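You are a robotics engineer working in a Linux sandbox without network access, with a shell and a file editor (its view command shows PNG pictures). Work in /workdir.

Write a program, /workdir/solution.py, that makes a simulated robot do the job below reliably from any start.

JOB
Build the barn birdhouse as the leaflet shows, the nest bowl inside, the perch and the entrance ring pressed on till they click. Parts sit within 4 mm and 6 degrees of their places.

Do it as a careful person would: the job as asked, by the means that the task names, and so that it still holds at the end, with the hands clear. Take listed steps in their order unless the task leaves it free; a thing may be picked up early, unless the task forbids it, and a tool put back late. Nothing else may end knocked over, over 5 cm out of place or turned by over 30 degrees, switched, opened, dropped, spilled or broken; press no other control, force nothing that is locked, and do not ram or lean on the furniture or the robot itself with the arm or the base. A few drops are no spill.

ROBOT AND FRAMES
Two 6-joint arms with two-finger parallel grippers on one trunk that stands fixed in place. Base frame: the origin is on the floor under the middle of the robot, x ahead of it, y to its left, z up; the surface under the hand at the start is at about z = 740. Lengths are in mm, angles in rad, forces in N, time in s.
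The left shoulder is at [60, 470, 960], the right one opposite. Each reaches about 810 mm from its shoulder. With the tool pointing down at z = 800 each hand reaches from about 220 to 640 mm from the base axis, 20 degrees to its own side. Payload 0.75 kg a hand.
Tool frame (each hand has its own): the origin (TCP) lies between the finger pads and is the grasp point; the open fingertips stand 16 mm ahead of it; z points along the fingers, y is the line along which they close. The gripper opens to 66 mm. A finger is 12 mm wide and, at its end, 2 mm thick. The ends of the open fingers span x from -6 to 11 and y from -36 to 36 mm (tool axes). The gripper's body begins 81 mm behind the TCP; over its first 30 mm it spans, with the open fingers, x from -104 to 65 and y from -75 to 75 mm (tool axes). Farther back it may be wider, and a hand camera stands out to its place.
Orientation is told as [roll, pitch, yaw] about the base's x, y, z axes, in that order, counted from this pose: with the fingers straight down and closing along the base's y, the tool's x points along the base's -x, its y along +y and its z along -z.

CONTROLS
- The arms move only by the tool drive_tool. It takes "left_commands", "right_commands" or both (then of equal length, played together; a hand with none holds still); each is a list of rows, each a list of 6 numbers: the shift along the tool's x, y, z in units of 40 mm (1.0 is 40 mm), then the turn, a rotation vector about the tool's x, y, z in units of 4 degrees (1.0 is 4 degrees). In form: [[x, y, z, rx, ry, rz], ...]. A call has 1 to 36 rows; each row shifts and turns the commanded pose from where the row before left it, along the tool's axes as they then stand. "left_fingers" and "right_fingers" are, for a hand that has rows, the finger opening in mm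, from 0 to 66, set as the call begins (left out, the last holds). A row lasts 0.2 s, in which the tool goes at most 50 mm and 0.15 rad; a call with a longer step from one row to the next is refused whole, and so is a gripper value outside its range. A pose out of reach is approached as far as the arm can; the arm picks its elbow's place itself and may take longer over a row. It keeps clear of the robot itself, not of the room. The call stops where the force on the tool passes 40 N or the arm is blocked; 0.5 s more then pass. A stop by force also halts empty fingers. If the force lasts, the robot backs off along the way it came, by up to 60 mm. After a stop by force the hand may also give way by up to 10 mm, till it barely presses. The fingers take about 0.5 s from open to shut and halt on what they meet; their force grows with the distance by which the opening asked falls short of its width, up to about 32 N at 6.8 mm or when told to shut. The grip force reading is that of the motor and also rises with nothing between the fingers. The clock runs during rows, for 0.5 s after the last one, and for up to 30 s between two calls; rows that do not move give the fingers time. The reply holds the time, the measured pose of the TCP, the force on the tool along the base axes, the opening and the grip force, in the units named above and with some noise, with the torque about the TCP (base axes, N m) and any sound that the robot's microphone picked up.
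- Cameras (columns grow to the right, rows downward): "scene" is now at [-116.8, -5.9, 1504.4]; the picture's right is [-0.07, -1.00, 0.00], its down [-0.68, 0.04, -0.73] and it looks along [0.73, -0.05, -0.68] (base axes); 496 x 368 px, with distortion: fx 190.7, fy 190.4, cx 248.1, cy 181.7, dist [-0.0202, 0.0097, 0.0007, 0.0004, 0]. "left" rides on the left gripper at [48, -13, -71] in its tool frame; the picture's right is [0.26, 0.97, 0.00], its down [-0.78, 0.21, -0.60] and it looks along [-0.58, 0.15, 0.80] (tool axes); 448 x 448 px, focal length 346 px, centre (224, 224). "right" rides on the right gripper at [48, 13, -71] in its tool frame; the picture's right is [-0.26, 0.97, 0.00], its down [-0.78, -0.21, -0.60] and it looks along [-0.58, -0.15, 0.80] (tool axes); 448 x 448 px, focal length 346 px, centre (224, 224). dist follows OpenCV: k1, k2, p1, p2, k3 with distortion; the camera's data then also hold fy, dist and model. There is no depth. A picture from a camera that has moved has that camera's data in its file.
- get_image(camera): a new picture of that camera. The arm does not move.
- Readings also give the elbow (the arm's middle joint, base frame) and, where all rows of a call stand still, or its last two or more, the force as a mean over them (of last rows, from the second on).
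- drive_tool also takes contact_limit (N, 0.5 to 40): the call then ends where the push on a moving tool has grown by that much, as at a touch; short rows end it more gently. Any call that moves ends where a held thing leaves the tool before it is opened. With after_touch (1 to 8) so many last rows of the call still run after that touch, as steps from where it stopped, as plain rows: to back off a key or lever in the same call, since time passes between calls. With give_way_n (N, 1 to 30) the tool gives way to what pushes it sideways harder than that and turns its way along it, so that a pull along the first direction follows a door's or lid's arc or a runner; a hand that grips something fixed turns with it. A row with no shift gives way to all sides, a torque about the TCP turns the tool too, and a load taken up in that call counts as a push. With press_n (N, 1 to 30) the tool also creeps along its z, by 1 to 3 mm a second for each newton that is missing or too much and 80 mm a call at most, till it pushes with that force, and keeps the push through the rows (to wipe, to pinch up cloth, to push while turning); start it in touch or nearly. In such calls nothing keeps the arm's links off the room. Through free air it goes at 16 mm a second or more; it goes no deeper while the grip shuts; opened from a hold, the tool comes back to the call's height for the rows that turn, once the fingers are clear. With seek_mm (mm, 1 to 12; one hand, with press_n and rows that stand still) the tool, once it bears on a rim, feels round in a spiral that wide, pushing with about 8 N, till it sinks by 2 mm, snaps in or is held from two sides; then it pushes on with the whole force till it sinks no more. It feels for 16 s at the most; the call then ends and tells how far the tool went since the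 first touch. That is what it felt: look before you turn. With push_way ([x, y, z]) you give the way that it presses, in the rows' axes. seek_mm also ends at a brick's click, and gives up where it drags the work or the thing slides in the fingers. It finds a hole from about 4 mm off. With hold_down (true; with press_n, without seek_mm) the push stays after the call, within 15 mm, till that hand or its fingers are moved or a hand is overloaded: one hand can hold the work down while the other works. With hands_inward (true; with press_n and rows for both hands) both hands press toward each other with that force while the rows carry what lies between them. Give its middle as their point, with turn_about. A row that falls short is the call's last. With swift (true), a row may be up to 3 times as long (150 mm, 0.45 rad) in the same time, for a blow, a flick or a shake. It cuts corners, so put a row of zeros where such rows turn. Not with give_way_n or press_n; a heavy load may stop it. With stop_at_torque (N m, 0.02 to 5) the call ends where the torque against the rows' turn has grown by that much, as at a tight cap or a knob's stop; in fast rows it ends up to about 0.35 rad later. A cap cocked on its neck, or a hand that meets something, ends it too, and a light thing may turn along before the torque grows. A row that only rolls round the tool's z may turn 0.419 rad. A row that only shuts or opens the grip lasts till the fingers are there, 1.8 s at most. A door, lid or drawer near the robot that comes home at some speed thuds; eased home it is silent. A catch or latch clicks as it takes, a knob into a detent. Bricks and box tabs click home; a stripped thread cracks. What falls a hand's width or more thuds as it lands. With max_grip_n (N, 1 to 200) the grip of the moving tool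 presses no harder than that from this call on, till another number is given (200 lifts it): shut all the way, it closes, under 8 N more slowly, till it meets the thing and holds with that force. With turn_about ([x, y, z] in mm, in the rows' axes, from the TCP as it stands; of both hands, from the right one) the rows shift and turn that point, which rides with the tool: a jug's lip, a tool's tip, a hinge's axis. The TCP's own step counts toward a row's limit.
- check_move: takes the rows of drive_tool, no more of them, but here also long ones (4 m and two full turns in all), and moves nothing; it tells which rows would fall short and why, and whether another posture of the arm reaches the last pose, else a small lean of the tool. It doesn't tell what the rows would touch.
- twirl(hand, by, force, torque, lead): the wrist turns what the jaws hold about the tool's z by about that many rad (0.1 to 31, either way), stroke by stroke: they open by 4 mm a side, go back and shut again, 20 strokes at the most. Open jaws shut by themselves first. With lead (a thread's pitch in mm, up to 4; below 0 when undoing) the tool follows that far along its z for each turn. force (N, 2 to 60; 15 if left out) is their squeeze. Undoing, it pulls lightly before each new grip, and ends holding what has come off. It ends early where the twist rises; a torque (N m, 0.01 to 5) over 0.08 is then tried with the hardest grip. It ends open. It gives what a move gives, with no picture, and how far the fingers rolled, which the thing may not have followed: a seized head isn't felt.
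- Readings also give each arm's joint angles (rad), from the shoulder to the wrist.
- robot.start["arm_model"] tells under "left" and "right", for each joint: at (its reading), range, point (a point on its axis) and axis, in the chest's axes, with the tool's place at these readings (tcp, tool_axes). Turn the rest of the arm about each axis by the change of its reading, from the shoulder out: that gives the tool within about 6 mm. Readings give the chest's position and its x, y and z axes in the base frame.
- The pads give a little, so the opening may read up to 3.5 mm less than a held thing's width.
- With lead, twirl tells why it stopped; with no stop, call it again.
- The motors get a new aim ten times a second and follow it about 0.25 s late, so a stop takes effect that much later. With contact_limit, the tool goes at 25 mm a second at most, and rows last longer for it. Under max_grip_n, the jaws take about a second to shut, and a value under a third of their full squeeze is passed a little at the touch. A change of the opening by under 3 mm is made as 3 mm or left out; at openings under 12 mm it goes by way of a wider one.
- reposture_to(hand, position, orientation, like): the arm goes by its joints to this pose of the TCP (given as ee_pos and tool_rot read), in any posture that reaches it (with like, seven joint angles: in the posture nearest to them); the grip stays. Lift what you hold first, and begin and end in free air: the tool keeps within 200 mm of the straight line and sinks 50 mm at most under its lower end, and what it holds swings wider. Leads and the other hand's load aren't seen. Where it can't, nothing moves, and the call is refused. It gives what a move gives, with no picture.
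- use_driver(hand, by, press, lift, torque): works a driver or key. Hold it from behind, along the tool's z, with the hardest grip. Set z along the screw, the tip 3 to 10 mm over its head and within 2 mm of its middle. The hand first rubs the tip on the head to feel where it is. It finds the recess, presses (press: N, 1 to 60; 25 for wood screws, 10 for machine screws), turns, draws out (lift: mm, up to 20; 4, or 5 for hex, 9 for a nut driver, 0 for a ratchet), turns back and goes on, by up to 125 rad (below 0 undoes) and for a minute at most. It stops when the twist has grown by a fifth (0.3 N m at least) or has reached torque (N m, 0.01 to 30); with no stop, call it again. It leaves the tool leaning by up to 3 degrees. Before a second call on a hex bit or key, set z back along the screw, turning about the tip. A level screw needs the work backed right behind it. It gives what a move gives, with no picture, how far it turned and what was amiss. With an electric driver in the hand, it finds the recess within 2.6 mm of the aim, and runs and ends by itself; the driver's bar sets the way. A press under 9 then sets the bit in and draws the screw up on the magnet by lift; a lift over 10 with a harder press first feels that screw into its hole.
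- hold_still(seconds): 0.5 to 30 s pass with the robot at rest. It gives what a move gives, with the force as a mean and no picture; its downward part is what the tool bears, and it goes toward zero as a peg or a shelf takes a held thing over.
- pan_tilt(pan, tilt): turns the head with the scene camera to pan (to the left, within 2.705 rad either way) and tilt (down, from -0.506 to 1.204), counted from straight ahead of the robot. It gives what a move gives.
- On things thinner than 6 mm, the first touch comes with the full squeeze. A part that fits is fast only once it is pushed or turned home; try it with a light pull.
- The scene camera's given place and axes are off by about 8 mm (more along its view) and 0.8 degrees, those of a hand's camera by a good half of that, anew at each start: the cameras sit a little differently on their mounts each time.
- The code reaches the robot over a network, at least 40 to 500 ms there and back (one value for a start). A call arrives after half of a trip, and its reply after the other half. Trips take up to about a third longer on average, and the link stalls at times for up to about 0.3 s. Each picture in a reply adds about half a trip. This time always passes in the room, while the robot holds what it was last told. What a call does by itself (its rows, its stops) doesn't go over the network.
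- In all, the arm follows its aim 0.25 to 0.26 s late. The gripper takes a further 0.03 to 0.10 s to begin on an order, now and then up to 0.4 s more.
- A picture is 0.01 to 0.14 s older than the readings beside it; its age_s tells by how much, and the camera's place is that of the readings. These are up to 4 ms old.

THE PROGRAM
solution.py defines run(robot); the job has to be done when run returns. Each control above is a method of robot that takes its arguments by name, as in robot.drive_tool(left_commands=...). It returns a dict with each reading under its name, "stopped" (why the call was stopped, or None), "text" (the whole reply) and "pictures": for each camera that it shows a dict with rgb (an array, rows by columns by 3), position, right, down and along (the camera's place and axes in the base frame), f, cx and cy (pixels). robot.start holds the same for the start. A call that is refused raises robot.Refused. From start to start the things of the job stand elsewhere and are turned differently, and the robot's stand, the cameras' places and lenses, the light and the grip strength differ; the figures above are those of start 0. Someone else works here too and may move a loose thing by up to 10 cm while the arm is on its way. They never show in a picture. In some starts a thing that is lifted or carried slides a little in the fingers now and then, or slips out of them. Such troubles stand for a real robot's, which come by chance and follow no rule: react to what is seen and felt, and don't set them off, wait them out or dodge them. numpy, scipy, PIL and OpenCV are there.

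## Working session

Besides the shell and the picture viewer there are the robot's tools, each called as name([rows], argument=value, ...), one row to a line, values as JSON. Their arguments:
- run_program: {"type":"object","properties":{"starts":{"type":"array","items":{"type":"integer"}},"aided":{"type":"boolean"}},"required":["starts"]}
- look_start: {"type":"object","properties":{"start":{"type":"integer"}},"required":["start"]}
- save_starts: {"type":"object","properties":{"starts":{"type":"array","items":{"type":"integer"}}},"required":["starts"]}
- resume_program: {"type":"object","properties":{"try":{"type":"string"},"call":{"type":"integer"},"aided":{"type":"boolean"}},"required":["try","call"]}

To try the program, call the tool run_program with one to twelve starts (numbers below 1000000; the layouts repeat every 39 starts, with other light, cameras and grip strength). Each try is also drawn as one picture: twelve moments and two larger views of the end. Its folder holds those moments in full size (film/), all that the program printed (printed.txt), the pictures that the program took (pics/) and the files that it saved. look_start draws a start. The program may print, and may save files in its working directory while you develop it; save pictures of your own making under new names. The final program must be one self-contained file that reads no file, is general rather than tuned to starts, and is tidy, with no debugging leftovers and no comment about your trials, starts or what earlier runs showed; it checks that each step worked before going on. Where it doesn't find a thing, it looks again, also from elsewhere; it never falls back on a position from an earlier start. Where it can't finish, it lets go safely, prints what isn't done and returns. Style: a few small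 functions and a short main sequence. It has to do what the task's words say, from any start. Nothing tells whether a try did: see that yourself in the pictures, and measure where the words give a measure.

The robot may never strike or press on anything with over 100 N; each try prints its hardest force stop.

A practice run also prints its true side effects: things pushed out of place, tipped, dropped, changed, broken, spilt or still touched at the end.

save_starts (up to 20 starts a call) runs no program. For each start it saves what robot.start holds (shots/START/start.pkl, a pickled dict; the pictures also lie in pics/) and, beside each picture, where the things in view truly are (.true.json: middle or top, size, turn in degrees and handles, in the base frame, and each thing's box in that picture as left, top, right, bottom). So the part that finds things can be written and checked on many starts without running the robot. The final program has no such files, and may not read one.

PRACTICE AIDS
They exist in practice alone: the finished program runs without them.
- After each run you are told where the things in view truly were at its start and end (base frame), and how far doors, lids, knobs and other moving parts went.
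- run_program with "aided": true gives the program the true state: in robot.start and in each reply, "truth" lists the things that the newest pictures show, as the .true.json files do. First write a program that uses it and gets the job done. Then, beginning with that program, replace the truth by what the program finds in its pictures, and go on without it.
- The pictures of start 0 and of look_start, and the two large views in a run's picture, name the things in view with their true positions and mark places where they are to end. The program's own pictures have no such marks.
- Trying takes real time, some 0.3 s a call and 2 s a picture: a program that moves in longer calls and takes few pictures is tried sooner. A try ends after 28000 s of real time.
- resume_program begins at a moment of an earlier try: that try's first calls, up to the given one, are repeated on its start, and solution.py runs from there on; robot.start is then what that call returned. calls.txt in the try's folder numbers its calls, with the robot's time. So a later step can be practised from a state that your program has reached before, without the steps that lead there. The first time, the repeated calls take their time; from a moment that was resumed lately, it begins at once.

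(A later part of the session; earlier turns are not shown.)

```bash
cd /workdir && cat src/s3*.py src/s4*.py src/s5*.py
```

```text
# ---------------------------------------------------------------- pictures

# Mean and spread of a paint's log brightness, log(red / green) and log(blue / green) on a face that looks up.
PAINTS = {
    "any": ((4.7, .17, -.25), (.8, .4, .4)),
    "board": ((4.85, .21, -.28), (.27, .045, .05)),
    "table": ((5.15, .15, -.26), (.25, .045, .06)),
    "wood": ((5.12, .19, -.33), (.32, .06, .08)),
    "white": ((5.36, .05, -.1), (.32, .05, .06)),
    "red": ((4.75, 1.05, -.33), (.35, .28, .16)),
    "green": ((4.65, -.49, -.74), (.33, .16, .18)),
    "teal": ((4.75, -.7, .02), (.33, .28, .11)),
    "deep": ((4.05, -.95, .06), (.4, .5, .15)),
    "yellow": ((4.92, .31, -1.08), (.33, .14, .3)),
    "ochre": ((4.2, .35, -.9), (.45, .2, .4)),
    "brown": ((4.48, .32, -.4), (.3, .09, .12)),
    "lining": ((4.3, .21, -.19), (.33, .07, .09)),
    "navy": ((4.38, .02, .05), (.33, .08, .12)),
    "shade": ((4.42, -.05, -.41), (.4, .3, .14)),
    "black": ((4.15, .05, -.07), (.38, .06, .08)),
}
PAINT = {name: i for i, name in enumerate(PAINTS)}
MEAN, SPREAD = np.array(list(PAINTS.values()), np.float32).transpose(1, 0, 2)
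PLAIN = np.array([PAINT[paint] for paint in "any board table white green teal yellow navy lining".split()]
                 + [PAINT[paint] + .5 for paint in "wood red teal yellow brown black".split()])
SIDELONG = np.float32([-.6, .08, -.09])


def expected(paint):
    """A paint's colour. The paint number's fraction grows as its face turns away from the light."""
    whole = np.asarray(paint).astype(int)
    return MEAN[whole] + SIDELONG * np.float32(2 * (paint - whole))[..., None]


def likeness(tint, paint):
    return np.exp(-.25 * (((tint - expected(paint)) / SPREAD[np.asarray(paint).astype(int)]) ** 2).sum(-1))


class Picture:
    """A camera's picture with its lens and the colour features."""

    def __init__(self, data, cast):
        self.rgb = data["rgb"]
        self.size = np.array(self.rgb.shape[1::-1])
        self.focal, self.centre = data["f"], np.array([data["cx"], data["cy"]]) - .5
        axes = np.c_[data["right"], data["down"], data["along"]]
        self.told = pose(Rotation.from_matrix(axes).as_matrix(), data["position"])
        self.light = ((self.rgb / 255) ** 2.2).astype(np.float32)
        red, green, blue = cv2.split(cv2.GaussianBlur(self.rgb.astype(np.float32), (0, 0), .7) + 8)
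        self.tint = np.log(np.dstack([(red + green + blue) / 3, red / green, blue / green])) - np.float32(cast)

    def classes(self):
        """The likeliest paint of each pixel."""
        odds = [likeness(self.tint, paint) ** 2 / SPREAD[int(paint)].prod() for paint in PLAIN]
        return PLAIN.astype(int)[np.argmax(odds, 0)]

    def project(self, points):
        return points[..., :2] / np.maximum(points[..., 2:], 3) * self.focal + self.centre

    def rays(self, pixels):
        flat = (np.asarray(pixels, float) - self.centre) / self.focal
        return np.concatenate([flat, np.ones_like(flat[..., :1])], -1)

    def inside(self, pixels, margin):
        return ((pixels > margin) & (pixels < self.size - 1 - margin)).all(-1)

    def render(self, items, onto=None):
        """Nearness (1 / depth) and paint of each pixel for shapes posed in the camera's frame."""
        near, paints = np.zeros((2, *self.size[::-1]), np.float32) if onto is None else np.array(onto)
        for shape, frame in items:
            for loops, paint in shape.faces:
                loops = [carry(frame, loop) for loop in loops]
                depths, pixels = loops[0][:, 2], [self.project(loop) for loop in loops]
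                low = np.maximum(np.floor(pixels[0].min(0)), 0).astype(int)
                high = np.minimum(np.ceil(pixels[0].max(0)) + 1, self.size).astype(int)
                if depths.max() < 5 or (high <= low).any():
                    continue
                moment = loops[0].T @ np.roll(loops[0], -1, 0)
                normal = (moment - moment.T)[[1, 2, 0], [2, 0, 1]]
                normal /= normal @ loops[0][0] + 1e-9
                dim = np.clip(1.001 + unit(normal) @ self.told[2, :3], 0, 1.3) / 2
                mask = np.zeros((high - low)[::-1], np.uint8)
                cv2.fillPoly(mask, [np.int32((loop - low) * 16) for loop in pixels], 1, shift=4)
                u, v = [(np.arange(low[k], high[k]) - self.centre[k]) * normal[k] / self.focal for k in (0, 1)]
                value = np.clip(u + v[:, None] + normal[2], 1 / depths.max(), 1 / max(depths.min(), 5))
                window = np.s_[low[1]:high[1], low[0]:high[0]]
                front = (mask > 0) & (value > near[window])
                near[window][front], paints[window][front] = value[front], PAINT[paint] + dim
        return near, paints


def sample(image, pixels, way=cv2.INTER_LINEAR):
    pixels = pixels.astype(np.float32)
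    return cv2.remap(image, pixels[..., 0], pixels[..., 1], way, borderMode=cv2.BORDER_REPLICATE)


class Outline:
    """The visible edges of a posed shape, and how well the picture bears them out nearby."""

    def __init__(self, picture, shape, frame, backdrop, most=360):
        near, paints = picture.render([(shape, frame)], backdrop)
        self.shown, self.paints = near > backdrop[0], paints
        points, along, facing = shape.edges.transpose(1, 0, 2)
        seen = carry(frame, points)
        pixels = picture.project(seen)
        tangent = picture.project(carry(frame, points + along * .1)) - pixels
        farthest = sample(cv2.erode(near, np.ones((3, 3))), pixels[None], cv2.INTER_NEAREST)[0]
        keep = (seen[:, 2] > 20) & picture.inside(pixels, 4) & (farthest * (seen[:, 2] - .7) < 1)
        keep &= np.abs((facing @ frame[:3, :3].T * unit(seen)).sum(1)) < .12
        keep &= norm(tangent, axis=1) * seen[:, 2] > .025 * picture.focal
        keep = np.flatnonzero(keep)
        keep = keep[::1 + len(keep) // most]
        self.picture, self.count = picture, len(keep)
        self.points, self.pixels, self.depth = points[keep], pixels[keep], seen[keep, 2]
        self.normal = unit(tangent[keep])[:, ::-1] * [-1, 1]
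        if self.count:
            sides = self.pixels[:, None] + self.normal[:, None] * np.array([[-2.2], [2.2]])
            self.sides = sample(paints, sides, cv2.INTER_NEAREST)
            self.unlike = np.abs(self.sides[:, 0] - self.sides[:, 1]) > .2
        across = (np.c_[self.normal, -(self.normal * picture.rays(self.pixels)[:, :2]).sum(1)]
                  * picture.focal / self.depth[:, None]) @ frame[:3, :3]
        self.slope = np.c_[across, np.cross(self.points, across)]

    def scan(self, reach):
        """Scores half-pixel steps across every edge sample."""
        self.steps = np.arange(-reach - 2.5, reach + 2.51, .5)
        line = self.pixels[:, None] + self.normal[:, None] * self.steps[:, None]
        aside = self.normal[:, None, ::-1] * [1, -1]
        light = sum(sample(self.picture.light, line + k * aside, cv2.INTER_CUBIC) for k in (-1, 0, 1)) / 3
        tint = sample(self.picture.tint, line)
        self.steps = self.steps[5:-5]
        self.rise = norm(light[:, 6:-4] - light[:, 4:-6], axis=2)
        contrast = self.rise / (norm(light[:, 5:-5], axis=2) + .03)
        left, right = self.sides[:, :1], self.sides[:, 1:]
        before, after = tint[:, :-10], tint[:, 10:]
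        fits = (likeness(before, left) + .1) * (likeness(after, right) + .1)
        swapped = likeness(before, right) * likeness(after, left)
        self.score = np.tanh(contrast / .12) ** 2 * fits ** .5 * fits / (fits + swapped * self.unlike[:, None])
        peak = np.zeros_like(self.rise, bool)
        peak[:, 1:-1] = (self.rise[:, 1:-1] >= self.rise[:, 2:]) & (self.rise[:, 1:-1] > self.rise[:, :-2])
        self.score *= peak

    def support(self, offsets, blur):
        """Mean score of each row of pixel offsets, forgiving errors of about blur pixels."""
        soft = self.score.copy()
        for k in range(1, min(int(5 * blur), len(self.steps) - 1) + 1):
            fade = np.exp(-.5 * (k / 2 / blur) ** 2)
            soft[:, k:] = np.maximum(soft[:, k:], self.score[:, :-k] * fade)
            soft[:, :-k] = np.maximum(soft[:, :-k], self.score[:, k:] * fade)
        index = np.clip(np.rint((offsets - self.steps[0]) * 2).astype(int), 0, len(self.steps) - 1)
        return soft[np.arange(self.count), index].mean(-1)

    def nearest(self, offsets, blur):
        """Offset and score of the best edge near the expected offset of every sample."""
        rows = np.arange(self.count)
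        weighed = self.score * np.exp(-.5 * ((self.steps - offsets[:, None]) / blur) ** 2)
        best = np.clip(weighed.argmax(1), 1, len(self.steps) - 2)
        a, b, c = [self.rise[rows, best + k] for k in (-1, 0, 1)]
        fine = np.clip(.25 * (a - c) / np.minimum(a - 2 * b + c, -1e-9), -.25, .25)
        return self.steps[best] + fine, self.score[rows, best]


def search(outline, mean, cover, rng):
    """The likeliest small motion of the shape, by sampling ever more narrowly."""
    centre, width, penalty = mean, cover * 1.3, inv(cover) * .6 / min(outline.count, 120)
    for _ in range(6):
        draws = rng.multivariate_normal(centre, width, 700, method="eigh")
        blur = np.sqrt(np.mean(((outline.slope @ width) * outline.slope).sum(1)))
        value = outline.support(draws @ outline.slope.T, np.clip(blur * .35, .7, 4))
        value -= (((draws - mean) @ penalty) * (draws - mean)).sum(1) * .25
        best = draws[np.argsort(-value)[:25]]
        centre, width = best[:12].mean(0), np.cov(best.T) * .9 + width * .08
        if blur < 1.5:
            break
    return centre


def polish(outline, twist, mean, cover):
    """Least squares on the nearest edges. Gives the motion and the picture's share of the equations."""
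    error = np.hypot(.35, .17 * outline.picture.focal / outline.depth)
    for blur in (2, 1.5, 1, 1):
        found, score = outline.nearest(outline.slope @ twist, blur)
        miss = (found - outline.slope @ twist) / (error * blur * 1.2)
        weight = np.minimum(score * 2, 1) / (1 + miss ** 2) ** 2
        scaled = outline.slope.T * weight / error ** 2 / max(1, weight.sum() / 40)
        matrix, vector = scaled @ outline.slope, scaled @ found
        twist = np.linalg.solve(matrix + inv(cover), vector + inv(cover) @ mean)
    contrast = norm(np.diff(expected(outline.sides), axis=1)[:, 0] / [.7, .4, .4], axis=1)
    telling = np.clip(contrast ** 2, .15, 1)
    return twist, matrix, vector, (score * np.exp(-.25 * miss ** 2)) @ telling / telling.sum()


class Fit:
    """A shape's pose in the camera's frame, refined on the picture from an uncertain guess."""

    def __init__(self, picture, shape, guess, cover, backdrop, start=np.zeros(6)):
        self.frame, self.quality, self.count, self.surprise, self.fill = guess @ to_pose(start), 0, 0, 0, 0
        rng, width = np.random.default_rng(0), cover / (8 if start.any() else 1)
        for turn in range(3):
            outline = Outline(picture, shape, self.frame, backdrop)
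            self.count = outline.count
            if outline.count < 8:
                self.quality = 0
                return
            doubt = np.sqrt(((outline.slope @ width) * outline.slope).sum(1))
            outline.scan(int(np.clip(np.percentile(doubt, 90) * 3 + 3, 4, 40)))
            mean = to_twist(inv(self.frame) @ guess)
            twist = search(outline, np.zeros(6), width, rng) if doubt.mean() > .8 else np.zeros(6)
            twist, self.matrix, vector, self.quality = polish(outline, twist, mean, cover)
            self.vector = vector - self.matrix @ twist
            self.frame = self.frame @ to_pose(twist)
            moved = np.abs(outline.slope @ twist).mean()
            width = inv(inv(cover) + self.matrix / (1 + moved ** 2 * 4))
            if moved < .7:
                break
        self.fill = likeness(picture.tint[outline.shown], outline.paints[outline.shown]).sum() / (outline.shown.sum() + 1)
        offset = to_twist(inv(guess) @ self.frame)
        self.surprise = np.sqrt(offset @ inv(cover) @ offset)

# ---------------------------------------------------------------- the arms' kinematics

HANDS = ("left", "right")
OTHER = dict(zip(HANDS, HANDS[::-1]))
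SHOULDER = {"left": np.array([60, 470, 959.9]), "right": np.array([60, -470, 959.9])}
UPPER, FORE, HAND = 305.94, 300, 199.7
DOWN = np.diag([-1., 1, -1])
PAD = np.array([3.8, 0, 10])
# Joints: heading, upper arm from the vertical, elbow bend, forearm roll, wrist bend, tool roll.
LOWEST = np.array([-2, -1.2, .47, -2.95, .25, -2.95])
HIGHEST = np.array([2, 1.37, 2.5, 2.95, 2.1, 2.95])
LEVERS = np.array([500, 500, 350, 150, 200, 60])
# Spheres (x, y, z, radius) round the gripper's rail, its camera housings and the wrist.
BODY = np.array([(x, y, -88, 22) for x in (-12, 10) for y in (-62, -37, -12, 12, 37, 62)] + [
    (x, y, z, 22) for x, z in ((-103, -112), (-78, -121), (-48, -121)) for y in (-14, 14)] + [
    (52, -14, -78, 19), (52, 14, -78, 19), (30, 0, -90, 20), (-6, 0, -118, 36), (0, 0, -160, 37), (0, 0, -200, 38)], float)


def swivel(axis, angles):
    cross = np.cross(np.eye(3), axis)
    angles = np.asarray(angles)[..., None, None]
    return np.eye(3) + np.sin(angles) * cross + (1 - np.cos(angles)) * (cross @ cross)


def chain(hand, joints):
    """Orientations of the six links, and the places of elbow and wrist."""
    links = list(itertools.accumulate(
        [swivel(axis, joints[..., k]) for k, axis in enumerate((Z, Y, Y, Z, Y, Z))], np.matmul))
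    elbow = SHOULDER[hand] + links[1][..., 2] * UPPER
    return links, elbow, elbow + links[2][..., 2] * FORE


def forward(hand, joints):
    links, _, wrist = chain(hand, joints)
    tool = np.zeros(joints.shape[:-1] + (4, 4)) + EYE
    tool[..., :3, :3], tool[..., :3, 3] = links[5], wrist + links[5][..., 2] * HAND
    return tool


def backward(hand, tool):
    tool = np.asarray(tool)
    x, y, z = np.moveaxis(tool[..., :3, 3] - tool[..., :3, 2] * HAND - SHOULDER[hand], -1, 0)
    bend = np.arccos(np.clip((x * x + y * y + z * z - UPPER ** 2 - FORE ** 2) / (2 * UPPER * FORE), -1, 1))
    heading = np.arctan2(y, x)
    lift = np.arctan2(np.hypot(x, y), z) - np.arctan2(FORE * np.sin(bend), UPPER + FORE * np.cos(bend))
    rest = swivel(Y, -lift - bend) @ swivel(Z, -heading) @ tool[..., :3, :3]
    return np.stack([heading, lift, bend, np.arctan2(rest[..., 1, 2], rest[..., 0, 2]),
                     np.arccos(np.clip(rest[..., 2, 2], -1, 1)),
                     np.arctan2(rest[..., 2, 1], -rest[..., 2, 0])], -1)


def screws(hand, joints):
    """Motion of the tool (at the base frame's origin) for a small turn of each joint."""
    links, elbow, wrist = chain(hand, joints)
    axes = np.array([link[:, k] for link, k in zip(links, (2, 1, 1, 2, 1, 2))])
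    return np.c_[np.cross([SHOULDER[hand]] * 2 + [elbow] + [wrist] * 3, axes), axes].T


def leeway(joints):
    """How far the joints are from their limits; negative when out of reach."""
    return np.minimum(joints - LOWEST, HIGHEST - joints).min(-1)


def spheres(hand, joints, opening):
    """Centres and radii of spheres that cover an arm, for rows of joint angles."""
    fingers = np.vstack([finger_section(opening, side, z) for side in (-1, 1) for z in (16, 8, 0, -10, -22, -36, -52, -70)])
    links, elbow, wrist = chain(hand, joints)
    local = np.vstack([fingers, BODY[:, :3]]) + [0, 0, HAND]
    arm = [wrist + (elbow - wrist) * share for share in (.17, .35, .55, .77, 1)]
    centres = np.concatenate([wrist[:, None] + local @ links[5].transpose(0, 2, 1), np.stack(arm, 1)], 1)
    return centres, np.r_[np.where(fingers[:, 2] > 12, -2.5, 0), BODY[:, 3], 36, 38, 38, 38, 45]

# ---------------------------------------------------------------- what is where

JOINT_DOUBT = np.array([.015, .008, .01, .035, .03, .035])
TRUNK = [(shift(-60, 0, 805), np.array([230, 600, 35]))] + [
    (shift(*SHOULDER[hand][:2], 920), np.array([75, 75, 90])) for hand in HANDS]


class World:
    """A Kalman filter over the joints' zero errors, the cameras' mounts and the poses of all things."""

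    def __init__(self):
        names = [*HANDS, "left eye", "right eye", "scene eye", *SHAPES]
        self.slot = {name: slice(6 * i, 6 * i + 6) for i, name in enumerate(names)}
        self.state, self.cover = np.zeros(6 * len(names)), np.zeros((6 * len(names),) * 2)
        self.parent, self.base, self.read, self.opening, self.blocked = {}, {}, {}, {}, []
        for hand in HANDS:
            self.cover[self.slot[hand], self.slot[hand]] = np.diag(JOINT_DOUBT ** 2)

    def put(self, name, parent, frame, cover, twist=0):
        slot = self.slot[name]
        self.parent[name], self.base[name], self.state[slot] = parent, frame, twist
        self.cover[slot] = self.cover[:, slot] = 0
        self.cover[slot, slot] = cover

    def loosen(self, name, cover):
        self.cover[self.slot[name], self.slot[name]] += cover

    def slack(self, name):
        """How a thing may have slid: in the fingers, in its seat or on the board."""
        holder = self.parent[name]
        if holder in HANDS:
            move, cover = adjoint(self.pose(holder, name) @ shift(PAD)), spread((1, .2, 1), (1.5, 2, .6))
        elif "wall" in name or "gable" in name or holder == "board" and name in RACKED:
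            move, cover = adjoint(shift(0, 0, SHAPES[name].boxes[:, 0, 2].min() + 8)), spread(.3, (1, .4, .3))
        else:
            move = adjoint(pose(self.pose(name, holder)[:3, :3].T))
            cover = spread((.35, 1, .35), .6) if holder == "floor" else spread((1, 1, .1), (.1, .1, .8))
        return move @ cover @ move.T

    def slacken(self, name, scale=1):
        """Allows for a small slide since the last look; a mounted part stays near its seat."""
        if self.parent[name] == "floor":
            for values in (self.state, self.cover, self.cover.T):
                values[self.slot[name]] *= .8
        self.loosen(name, self.slack(name) * scale ** 2)

    def tried(self, tools):
        """Which of these tool poses are near one that was tried in vain."""
        misses = [norm((tools - vain)[..., :3, :] * [60, 60, 60, 1], axis=(-2, -1)) for vain in self.blocked]
        return np.min([np.full(tools.shape[:-2], np.inf), *misses], 0) < 22

    def forget(self, name):
        self.parent.pop(name, None)

    def known(self):
        return [name for name in SHAPES if name in self.parent and self.parent[name] in (None, *HANDS, *self.parent)]

    def joints(self, hand):
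        return self.read[hand] + self.state[self.slot[hand]]

    def shape(self, name):
        return fingers_shape(self.opening[name]) if name in HANDS else SHAPES[name]

    def locate(self, name):
        """The pose in the base frame, and how it moves with the state."""
        slope = np.zeros((6, len(self.state)))
        if name is None:
            return EYE, slope
        if name in HANDS:
            slope[:, self.slot[name]] = screws(name, self.joints(name))
            return forward(name, self.joints(name)), slope
        frame, slope = self.locate(self.parent[name])
        frame = frame @ self.base[name] @ to_pose(self.state[self.slot[name]])
        slope[:, self.slot[name]] = adjoint(frame)
        return frame, slope

    def pose(self, name, within=None):
        return inv(self.locate(within)[0]) @ self.locate(name)[0]

    def relate(self, name, within):
        (frame, slope), (outer, outer_slope) = self.locate(name), self.locate(within)
        return inv(outer) @ frame, adjoint(inv(frame)) @ (slope - outer_slope)

    def doubt(self, name, within):
        slope = self.relate(name, within)[1]
        return slope @ self.cover @ slope.T + spread(.12, .07)

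    def fuse(self, name, eye, fit):
        start = self.state.copy()
        for _ in range(3):
            frame, slope = self.relate(name, eye)
            miss = to_twist(inv(frame) @ fit.frame) + slope @ (self.state - start)
            gain = self.cover @ slope.T @ inv(np.eye(6) + fit.matrix @ self.doubt(name, eye))
            self.state = start + gain @ (fit.matrix @ miss + fit.vector)
        self.cover -= gain @ fit.matrix @ slope @ self.cover
        self.cover = (self.cover + self.cover.T) / 2

    def obstacles(self, ignore=(), ground=True):
        """Inverse poses and half sizes of all boxes, with or without the board's top."""
        boxes = list(TRUNK)
        for name in self.known():
            if name not in ignore:
                frame = self.pose(name)
                boxes += [(frame @ shift(box.mean(0)), (box[1] - box[0]) / 2)
                          for box in SHAPES[name].boxes[name == "board" and not ground:]]
        return inv(np.array([frame for frame, _ in boxes])), np.array([half for _, half in boxes])


def distances(points, obstacles, ground=True):
    """Distance of each point from the nearest box or the table; negative inside."""
    frames, halves = obstacles
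    flat = points.reshape(-1, 3).astype(np.float32)
    out = flat[:, 2] - TABLE * ground
    for frame, half in zip(frames.astype(np.float32), halves.astype(np.float32)):
        beyond = np.abs(flat @ frame[:3, :3].T + frame[:3, 3]) - half
        outside = np.maximum(beyond, 0)
        inside = np.minimum(np.maximum(np.maximum(beyond[:, 0], beyond[:, 1]), beyond[:, 2]), 0)
        out = np.minimum(out, np.sqrt(np.einsum("ij,ij->i", outside, outside)) + inside)
    return out.reshape(points.shape[:-1])


class Room:
    """The free space for one arm, with the other arm and all things as they stand."""

    def __init__(self, world, hand, ignore=(), rival=None):
        self.hand, other = hand, OTHER[hand]
        self.obstacles = world.obstacles(ignore)
        centres, radii = spheres(other, np.array([world.joints(other) if rival is None else rival]), world.opening[other])
        self.rival = centres[0], np.maximum(radii, 5)

    def free(self, points):
        centres, radii = self.rival
        apart = cdist(points.reshape(-1, 3), centres)
        apart -= radii
        return np.minimum(distances(points, self.obstacles), apart.min(1).reshape(points.shape[:-1]))

    def clearance(self, joints, opening, load=None, nimble=1):
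        """Least clearance of the arm and of the points that it carries, for each row of joint angles.

        That of the fingers, which need less, counts nimble times."""
        joints = np.atleast_2d(joints)
        centres, radii = spheres(self.hand, joints, opening)
        if load is not None:
            tools = forward(self.hand, joints)
            centres = np.concatenate([centres, load @ tools[:, :3, :3].transpose(0, 2, 1) + tools[:, None, :3, 3]], 1)
            radii = np.r_[radii, np.zeros(len(load))]
        return ((self.free(centres) - radii) * np.where(radii > 0, 1, nimble)).min(1)
```

```bash
cd /workdir && cat src/s6*.py src/s7*.py
```

```text
# ---------------------------------------------------------------- moving an arm

PARK = {"left": np.array([-.25, -.45, 1.95, 0, 1.45, 0]), "right": np.array([.25, -.45, 1.95, 0, 1.45, 0])}
DRAG = np.array([2.5, 16.8, 6.6, 2.3, 3.6, 2.6]) / 1000
LADEN = np.array([0, -.03, -.005, 0, 0, 0])
ROW_UNITS = np.repeat([40, np.radians(4)], 3)
OPEN = 66
GRIPPING, WEIGHTS = shift(PAD) @ spin(X, 180), np.array([1, 1, .3, 18, 18, 18])


def read_pose(reply, hand):
    turn = Rotation.from_euler("xyz", reply[hand + "_tool_rot"]).as_matrix()
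    return pose(turn @ DOWN, reply[hand + "_ee_pos"])


def rows_between(first, second, mm):
    """Joint rows from the first posture (left out) to the second, about mm apart."""
    count = 1 + int(np.abs((second - first) * LEVERS.clip(300)).max() / mm)
    return np.linspace(first, second, count + 1)[1:]


def route(room, start, goal, opening, load=None, margin=22):
    """Postures joined by straight joint moves that keep clear of everything."""
    ends = np.minimum(room.clearance([start, goal], opening, load) - 2, margin)

    def passable(first, second):
        rows = rows_between(first, second, 22)
        need = [end + .1 * norm((rows - joints) * LEVERS, axis=1) for end, joints in zip(ends, (start, goal))]
        need = np.minimum(np.minimum(*need), margin)
        return all((room.clearance(rows[k::3], opening, load) >= need[k::3]).all() for k in range(min(3, len(rows)))[::-1])

    def raised(joints):
        tool = forward(room.hand, joints)
        ways = [Z * 60, Z * 140, Z * 50 - tool[:3, 2] * 50, Z * 110 - tool[:3, 2] * 90, -tool[:3, 2] * 70]
        return [*backward(room.hand, [shift(way) @ tool for way in ways]), joints - [0, .15, 0, 0, 0, 0],
                joints - [0, .4, -.15, 0, 0, 0]]

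    rng = np.random.default_rng(0)
    vias = raised(start) + raised(goal) + [PARK[room.hand]]
    vias += [start + (goal - start) * rng.uniform(0, 1, 6) + rng.normal([0, -.3, .1, 0, 0, 0], .25) for _ in range(30)]
    vias = [via for via in vias if leeway(via) > 0 and room.clearance(via, opening, load)[0] > 8]
    nodes = np.array([start, goal] + vias)
    length = norm((nodes[:, None] - nodes) * LEVERS, axis=2) + 40
    queue, done = [(length[0, 1], 0, [0])], set()
    while queue:
        _, cost, way = heapq.heappop(queue)
        if way[-1] in done or len(way) > 1 and not passable(nodes[way[-2]], nodes[way[-1]]):
            continue
        if way[-1] == 1:
            return nodes[way]
        done.add(way[-1])
        for node in set(range(len(nodes))) - done:
            total = cost + length[way[-1], node]
            heapq.heappush(queue, (total + length[node, 1], total, way + [node]))
    if margin > 8:
        return route(room, start, goal, opening, load, margin - 8)
    raise Trouble(f"the {room.hand} arm finds no free way")


class Arm:
    """Drives one arm in true joint angles, making up for the friction in its soft joints."""

    def __init__(self, robot, world, hand):
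        self.robot, self.world, self.hand = robot, world, hand
        self.sag, self.drag, self.sense = np.array([0, -.004, -.001, 0, 0, 0]), DRAG, np.zeros(6)
        self.command, self.load, self.heard = read_pose(robot.start, hand), None, ""
        self.note(robot.start)
        self.aim = self.joints()

    def joints(self):
        return self.world.joints(self.hand)

    def tool(self):
        return forward(self.hand, self.joints())

    def note(self, reply):
        for hand in HANDS:
            self.world.read[hand] = backward(hand, read_pose(reply, hand))
            self.world.opening[hand] = reply[hand + "_gripper_width"]
        self.reply = reply

    def send(self, commands, fingers=None):
        """Plays rows of commanded joint angles."""
        zero = self.joints() - self.world.read[self.hand]
        poses, rows = [self.command], []
        for target in forward(self.hand, np.atleast_2d(commands) - zero):
            mm, degrees = gap(poses[-1], target)
            for left in range(1 + int(max(mm / 46, degrees / 8.2)), 0, -1):
                rows.append(np.rint(to_twist(inv(poses[-1]) @ target) / left / ROW_UNITS * 400) / 400)
                poses.append(poses[-1] @ to_pose(rows[-1] * ROW_UNITS))
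        grip = {} if fingers is None else {self.hand + "_fingers": float(fingers)}
        for first in range(0, len(rows), 36):
            chunk = np.array(rows[first:first + 36]).tolist()
            self.note(self.robot.drive_tool(**{self.hand + "_commands": chunk}, **grip))
            self.heard += str(self.reply.get("heard", ""))
            self.command = poses[first + len(chunk)]
            if self.reply["stopped"]:
                self.command, self.aim = read_pose(self.reply, self.hand), self.joints()
                self.sense = np.zeros(6)
                raise Trouble(f"the {self.hand} arm was stopped")
            if "out of reach" in self.reply["text"]:
                self.command, self.aim = read_pose(self.reply, self.hand), self.joints()
                raise Trouble(f"the {self.hand} arm fell short")

    def lead(self, joints):
        """The command that takes the joints on to these angles, across their dead bands."""
        moving = np.abs(joints - self.aim) * LEVERS > .2
        self.sense, self.aim = np.where(moving, [np.sign(joints - self.aim), joints], [self.sense, self.aim])
        return joints + self.sag + self.sense * self.drag

    def learn(self, goal):
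        """Corrects sag and drag by where the joints came to rest after a free move."""
        short = np.clip(goal - self.joints(), -.02, .02)
        self.sag = self.sag + short * [.35, .6, .4, .35, .35, .3]
        self.drag = np.clip(self.drag + np.clip(short * self.sense, -.004, .004) * .1, DRAG * .4, DRAG * 1.7)

    def follow(self, rows, fingers=None, free=True):
        """Plays rows of joint angles. A move in touch goes on from the last aim, a free one from where the arm is."""
        if free:
            self.aim, self.sense = self.joints(), np.zeros(6)
        commands = [self.lead(joints) for joints in rows]
        self.send(commands + commands[-1:], fingers)
        if free:
            self.learn(rows[-1])

    def supple(self, tools, tip, weights):
        """Joint rows for tool poses with the sticky shoulder at rest; the other joints keep the tip on its way."""
        rows = backward(self.hand, tools)
        slope = weights[:, None] * (adjoint(inv(tools[-1] @ tip)) @ screws(self.hand, rows[-1]))
        way = np.insert(-np.linalg.lstsq(np.delete(slope, 1, 1), slope[:, 1], rcond=None)[0], 1, 1)
        give = .04 / np.abs(way).max()
        return rows + np.outer(np.clip(self.joints()[1] - rows[:, 1], -give, give), way)

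    def settle(self, tool, within, tip=GRIPPING, weights=WEIGHTS):
        """Runs up to a pose along the tip's axis, again and again till the tip (in the tool's frame) is in place."""
        def miss(joints):
            return to_twist(inv(tool @ tip) @ forward(self.hand, joints) @ tip)
        tools = np.array([tool @ tip @ shift(0, 0, back) @ inv(tip) for back in (4, 4, 2, 0)])
        for turn, limit in enumerate(within * np.linspace(1, 1.8, 7)):
            rows = self.supple(tools, tip, weights)
            resting = norm(miss(rows[-1]) * weights) < limit * .6 and abs(rows[-1, 1] - self.joints()[1]) < .0003
            self.follow(rows if resting else backward(self.hand, tools[-1:]))
            log('      settle', int(resting), miss(self.joints()) * [1, 1, 1, 57, 57, 57], round(1000 * (self.joints() - backward(self.hand, tool))[1], 1))
            left = miss(self.joints())
            if norm(left * weights) < limit * (resting or within > .7) or turn and norm(left[:3]) > 7:
                return

    def line(self, tool, mm):
        distance, degrees = gap(self.tool(), tool)
        count = 1 + int(max(distance, degrees * 3) / mm)
        rows = backward(self.hand, [between(self.tool(), tool, (k + 1) / count) for k in range(count)])
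        if leeway(rows).min() < -.07 or np.abs(np.diff(np.r_[[self.joints()], rows], axis=0)).max() > .6:
            raise Trouble(f"the {self.hand} arm can't go straight there")
        return rows

    def glide(self, tool, mm=10, fingers=None, free=True):
        self.follow(self.line(tool, mm), fingers, free)

    def haul(self, way):
        """Draws what the hand grips along a way, leading the soft arm by as much as it takes."""
        start, lead = self.tool(), np.zeros(3)
        for _ in range(9):
            miss = start[:3, 3] + way - self.tool()[:3, 3]
            log('      haul', miss, lead, self.reply[self.hand + '_ft_force'])
            if miss @ unit(way) < 4:
                return
            leads = np.linspace(lead, lead + unit(miss) * min(norm(miss), 16), 6)[1:]
            self.follow(backward(self.hand, [shift(lead) @ start for lead in leads]), free=False)
            lead = leads[-1]

    def carried(self):
        return carry(self.world.pose(self.load, self.hand), HULLS[self.load]) if self.load else None

    def travel(self, goal, fingers=None):
        """Goes round everything to a posture; after a stop by force it goes on more slowly."""
        if leeway(goal) < -.06:
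            raise Trouble(f"the {self.hand} arm does not reach that far")
        opening = max(self.world.opening[self.hand], fingers or 0)
        for pace in np.array([1, .5, .3]) * {None: 38, "floor": 20}.get(self.load, 28):
            way = route(Room(self.world, self.hand, [self.load]), self.joints(), goal, opening, self.carried())
            rows = np.vstack([rows_between(a, b, pace * np.clip(min(a[2], b[2]), .4, 1)) for a, b in zip(way, way[1:])])
            braking = [rows[-2] * (1 - share) + rows[-1] * share for share in (.65, .9, 1)] if len(rows) > 1 else rows
            with contextlib.suppress(Trouble):
                return self.follow(np.vstack([rows[:-1], braking]), fingers)
        raise Trouble(f"the {self.hand} arm is held up")

    def park(self):
        if norm((self.joints() - PARK[self.hand]) * LEVERS) > 40:
            self.travel(PARK[self.hand])

    def grip(self, opening):
        """Sets the fingers, again if that is stopped. Gives the width that they reach."""
        self.heard = ""
        for _ in range(3):
            self.aim, self.sense = self.joints(), np.zeros(6)
            with contextlib.suppress(Trouble):
                self.send([self.aim + self.sag] * 4, opening)
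                break
        return self.world.opening[self.hand]


HULLS = {name: shape.hull() for name, shape in SHAPES.items() if name != "board"}

# ---------------------------------------------------------------- looking and finding

def rests(lift, step, span, lying=EYE):
    return [shift(0, 0, lift) @ spin(Z, yaw) @ lying for yaw in range(0, span, step)]


# For things that lie about: their paint, the area it shows (mm2) and the ways they may rest.
LOOSE = {
    "board": ("red", (5000, 90000), [EYE]),
    "floor": ("green", (2500, 45000), rests(26, 15, 360)),
    "bowl": ("brown", (500, 5000), rests(0, 1, 1)),
    "ring": ("white", (300, 2600), rests(6, 1, 1)),
    "perch": ("yellow", (130, 900), rests(6.5, 15, 360, spin(Y, 90))),
    "beam": ("white", (700, 7500), rests(4, 10, 180) + rests(7, 10, 360, spin(Y, 90))),
    "cupola": ("white", (300, 2600), rests(0, 15, 90)),
    "hat": ("teal", (400, 3000), rests(0, 15, 180)),
}
STOCK = joined({name: RACKED[name] for name in RACKED if "wall" in name or "gable" in name})
REACH = np.repeat([1, 60], 3)


class Eyes:
    """Takes pictures and keeps the world up to date with them."""

    def __init__(self, robot, world):
        self.robot, self.world = robot, world
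        self.cast = {camera: np.zeros(3) for camera in (*HANDS, "scene")}
        self.mount = {}
        for hand in HANDS:
            self.mount[hand] = inv(read_pose(robot.start, hand)) @ Picture(robot.start["pictures"][hand], 0).told
            world.put(hand + " eye", hand, self.mount[hand], spread(4.5, .45))

    def take(self, camera):
        world = self.world
        self.picture = Picture(self.robot.get_image(camera=camera)["pictures"][camera], self.cast[camera])
        self.eye = camera + " eye"
        if camera in HANDS:
            world.read[camera] = backward(camera, self.picture.told @ inv(self.mount[camera]))
        else:
            world.put(self.eye, None, self.picture.told, spread(7, .8))
        bare = self.backdrop(None)[1].astype(int) == PAINT["board"]
        if bare.sum() > 8000:
            self.cast[camera] += (np.median(self.picture.tint[bare], 0) - MEAN[PAINT["board"]]) * [.15, .4, .4]

    def backdrop(self, without):
        """Rendering of everything known but one thing."""
        world, view = self.world, inv(self.world.pose(self.eye))
        names = [name for name in world.known() + list(HANDS) if name != without]
        near, paints = self.picture.render([(world.shape(name), view @ world.pose(name)) for name in names])
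        for hand in HANDS:
            centres, radii = spheres(hand, world.joints(hand)[None], 0)
            for centre, radius in zip(carry(view, centres[0]), radii * .9):
                if radius > 0 and centre[2] > radius * 1.5:
                    place = tuple(self.picture.project(centre).astype(int).tolist())
                    cv2.circle(near, place, int(radius * self.picture.focal / centre[2]), 1 / centre[2], -1)
        return near, paints

    def fit(self, name, backdrop, shape=None, slack=0, start=np.zeros(6)):
        return Fit(self.picture, shape or self.world.shape(name), self.world.pose(name, self.eye),
                   self.world.doubt(name, self.eye) + slack, backdrop, start)

    def measure(self, name, far=True):
        """Refines a thing's pose on the last picture, if need be allowing for a far slip. False if it isn't there."""
        backdrop, slack, trials = self.backdrop(name), self.world.slack(name), []
        sizes, ways = np.linalg.eigh(slack * np.outer(REACH, REACH))
        starts = [ways[:, k] * sizes[k] ** .5 * share / REACH for k in (-1, -2) for share in (4, -4)]
        tries = [(0, .28, np.zeros(6)), (2.5, .4, np.zeros(6))] + [(6, .46, start) for start in [np.zeros(6), *starts]]
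        for scale, least, start in tries[:None if far else 1]:
            fit = self.fit(name, backdrop, slack=slack * scale ** 2, start=start)
            sound = fit.count >= (50 if scale else 20) and fit.fill > .3 and fit.surprise < 7
            trials.append(((fit.quality - least) * sound, -len(trials), fit, scale))
            if max(trials)[0] > (.16 if len(trials) < 3 else .05) or trials[0][2].count < 12:
                break
        margin, _, fit, scale = max(trials)
        self.last, self.scale = fit, _
        if margin > 0:
            self.world.loosen(name, slack * scale ** 2)
            self.world.fuse(name, self.eye, fit)
        return margin > 0

    def in_view(self, name):
        centre = carry(self.world.pose(name, self.eye), SHAPES[name].boxes[0].mean(0))
        return 30 < centre[2] < 480 and self.picture.inside(self.picture.project(centre), 0)

    def measure_all(self, names):
        return [name for name in names if name != "board" and self.in_view(name) and self.measure(name, far=False)]

    def ground(self, pixel, z):
        camera = self.world.pose(self.eye)
        ray = camera[:3, :3] @ self.picture.rays(pixel)
        return camera[:3, 3] + ray * (z - camera[2, 3]) / min(ray[2], -.05)

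    def blobs(self, name, backdrop):
        """Patches of a thing's paint that nothing known accounts for."""
        paint, (least, most), _ = LOOSE[name]
        taken = cv2.dilate(np.uint8(backdrop[1] >= PAINT["wood"]), np.ones((5, 5))) > 0
        mask = np.uint8((self.picture.classes == PAINT[paint]) & ~taken)
        mask = cv2.morphologyEx(mask, cv2.MORPH_OPEN, np.ones((2, 2)))
        merged = cv2.dilate(mask, np.ones((13, 13) if name in ("board", "floor") else (3, 3)))
        count, labels = cv2.connectedComponents(merged)
        found = []
        for blob in [(labels == k) & (mask > 0) for k in range(1, count) if (labels == k).sum() > 25]:
            place = self.ground(np.argwhere(blob).mean(0)[::-1], BOARD + 15)
            area = blob.sum() * (carry(inv(self.world.pose(self.eye)), place)[2] / self.picture.focal) ** 2
            if least < area < most and 190 < place[0] < 800 and -720 < place[1] < 560:
                found.append((area, place, blob))
        return sorted(found, key=lambda item: -item[0])[:5]

    def overlay(self, name, shape, frame, blob, backdrop):
        """Slides a resting shape under a blob. Gives how well the two agree, and the pose."""
        view, middle, agree = inv(self.world.pose(self.eye)), np.argwhere(blob).mean(0)[::-1], 0
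        for _ in range(2):
            near, paints = self.picture.render([(shape, view @ frame)], backdrop)
            shown = (paints.astype(int) == PAINT[LOOSE[name][0]]) & (near > backdrop[0])
            shown &= (paints % 1 < .25) | (LOOSE[name][0] != "white")
            if not shown.any():
                return 0, frame
            centre = np.argwhere(shown).mean(0)[::-1]
            frame = shift(self.ground(middle, BOARD + 15) - self.ground(centre, BOARD + 15)) @ frame
            shown = np.roll(shown, np.rint(middle - centre).astype(int), (1, 0))
            agree = (shown & blob).sum() / (shown | blob).sum()
        return agree, frame

    def rest(self, name, frame, mm, degrees):
        """Notes a thing as lying on the board, on the table, or tilted over the board's edge."""
        sink, tilt, ground = .4, .3, "board" if name == "floor" else None
        if name not in ("board", "floor"):
            beyond = (np.abs(carry(inv(self.world.pose("board")) @ frame, HULLS[name])[:, :2]) - [170, 400]).max(1)
            drop = 6 if beyond.min() > 4 else 2 if beyond.max() > -4 else 0
            frame = shift(0, 0, BOARD - drop - carry(frame, HULLS[name])[:, 2].min()) @ frame
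            sink, tilt, ground = (2.5, 8, None) if drop == 2 else (.7, .7, None if drop else "board")
        turn = adjoint(pose(frame[:3, :3].T))
        cover = turn @ spread((mm, mm, sink), (tilt, tilt, degrees)) @ turn.T
        self.world.put(name, ground, inv(self.world.pose(ground)) @ frame, cover)

    def guesses(self, name, shape, backdrop):
        """Resting poses under the patches of a thing's paint, each with how well it covers its patch."""
        for _, place, blob in self.blobs(name, backdrop):
            if name in ("board", "floor") or not (blob[[1, -2]].any() or blob[:, [1, -2]].any()):
                middle = shift(place[:2] - (name == "board") * np.array([80, 250]), BOARD)
                laid = [self.overlay(name, shape, middle @ rest, blob, backdrop) for rest in LOOSE[name][2]]
                laid.sort(key=lambda item: -item[0])
                yield from [item for item in laid[:6] if item[0] > max(.3, laid[0][0] * .6)]

    def spot(self, name):
        """Searches the whole of the last picture for a loose thing. One that isn't found keeps its last place."""
        world = self.world
        former = world.pose(name) if name in world.parent else None
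        mounted = {part: world.base[part] for part, holder in world.parent.items() if holder == name}
        shape = STOCK if name == "board" else joined({name: EYE, **mounted})
        world.forget(name)
        backdrop, trials = self.backdrop(name), []
        guesses = list(self.guesses(name, shape, backdrop))
        if name == "floor" and mounted:
            guesses += [(1, shift(x, y, 0) @ former) for x, y in itertools.product((0, -40, 40), repeat=2)]
        for agree, frame in guesses:
            self.rest(name, frame, 15 if name in ("board", "floor") else 6, 2 if name == "board" else 8)
            fit = self.fit(name, backdrop, shape)
            whole = self.picture.inside(self.picture.project(carry(fit.frame, shape.edges[:, 0])), 0).mean()
            sure = min(1, fit.count / 40, whole / .8, fit.fill / .5)
            trials.append((fit.quality * sure + agree * .15, fit, frame))
            world.forget(name)
        score, fit, frame = max(trials, key=lambda trial: trial[0], default=(0, None, None))
        if score > .45:
            self.rest(name, frame, 25, 12)
            world.fuse(name, self.eye, fit)
        elif former is not None:
            self.rest(name, former, 8, 4)
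        return score > .45

    def glimpses(self, name):
        """Places on the last picture where a thing that isn't found may be."""
        return [place for _, place, _ in self.blobs(name, self.backdrop(name))[:2]]
```

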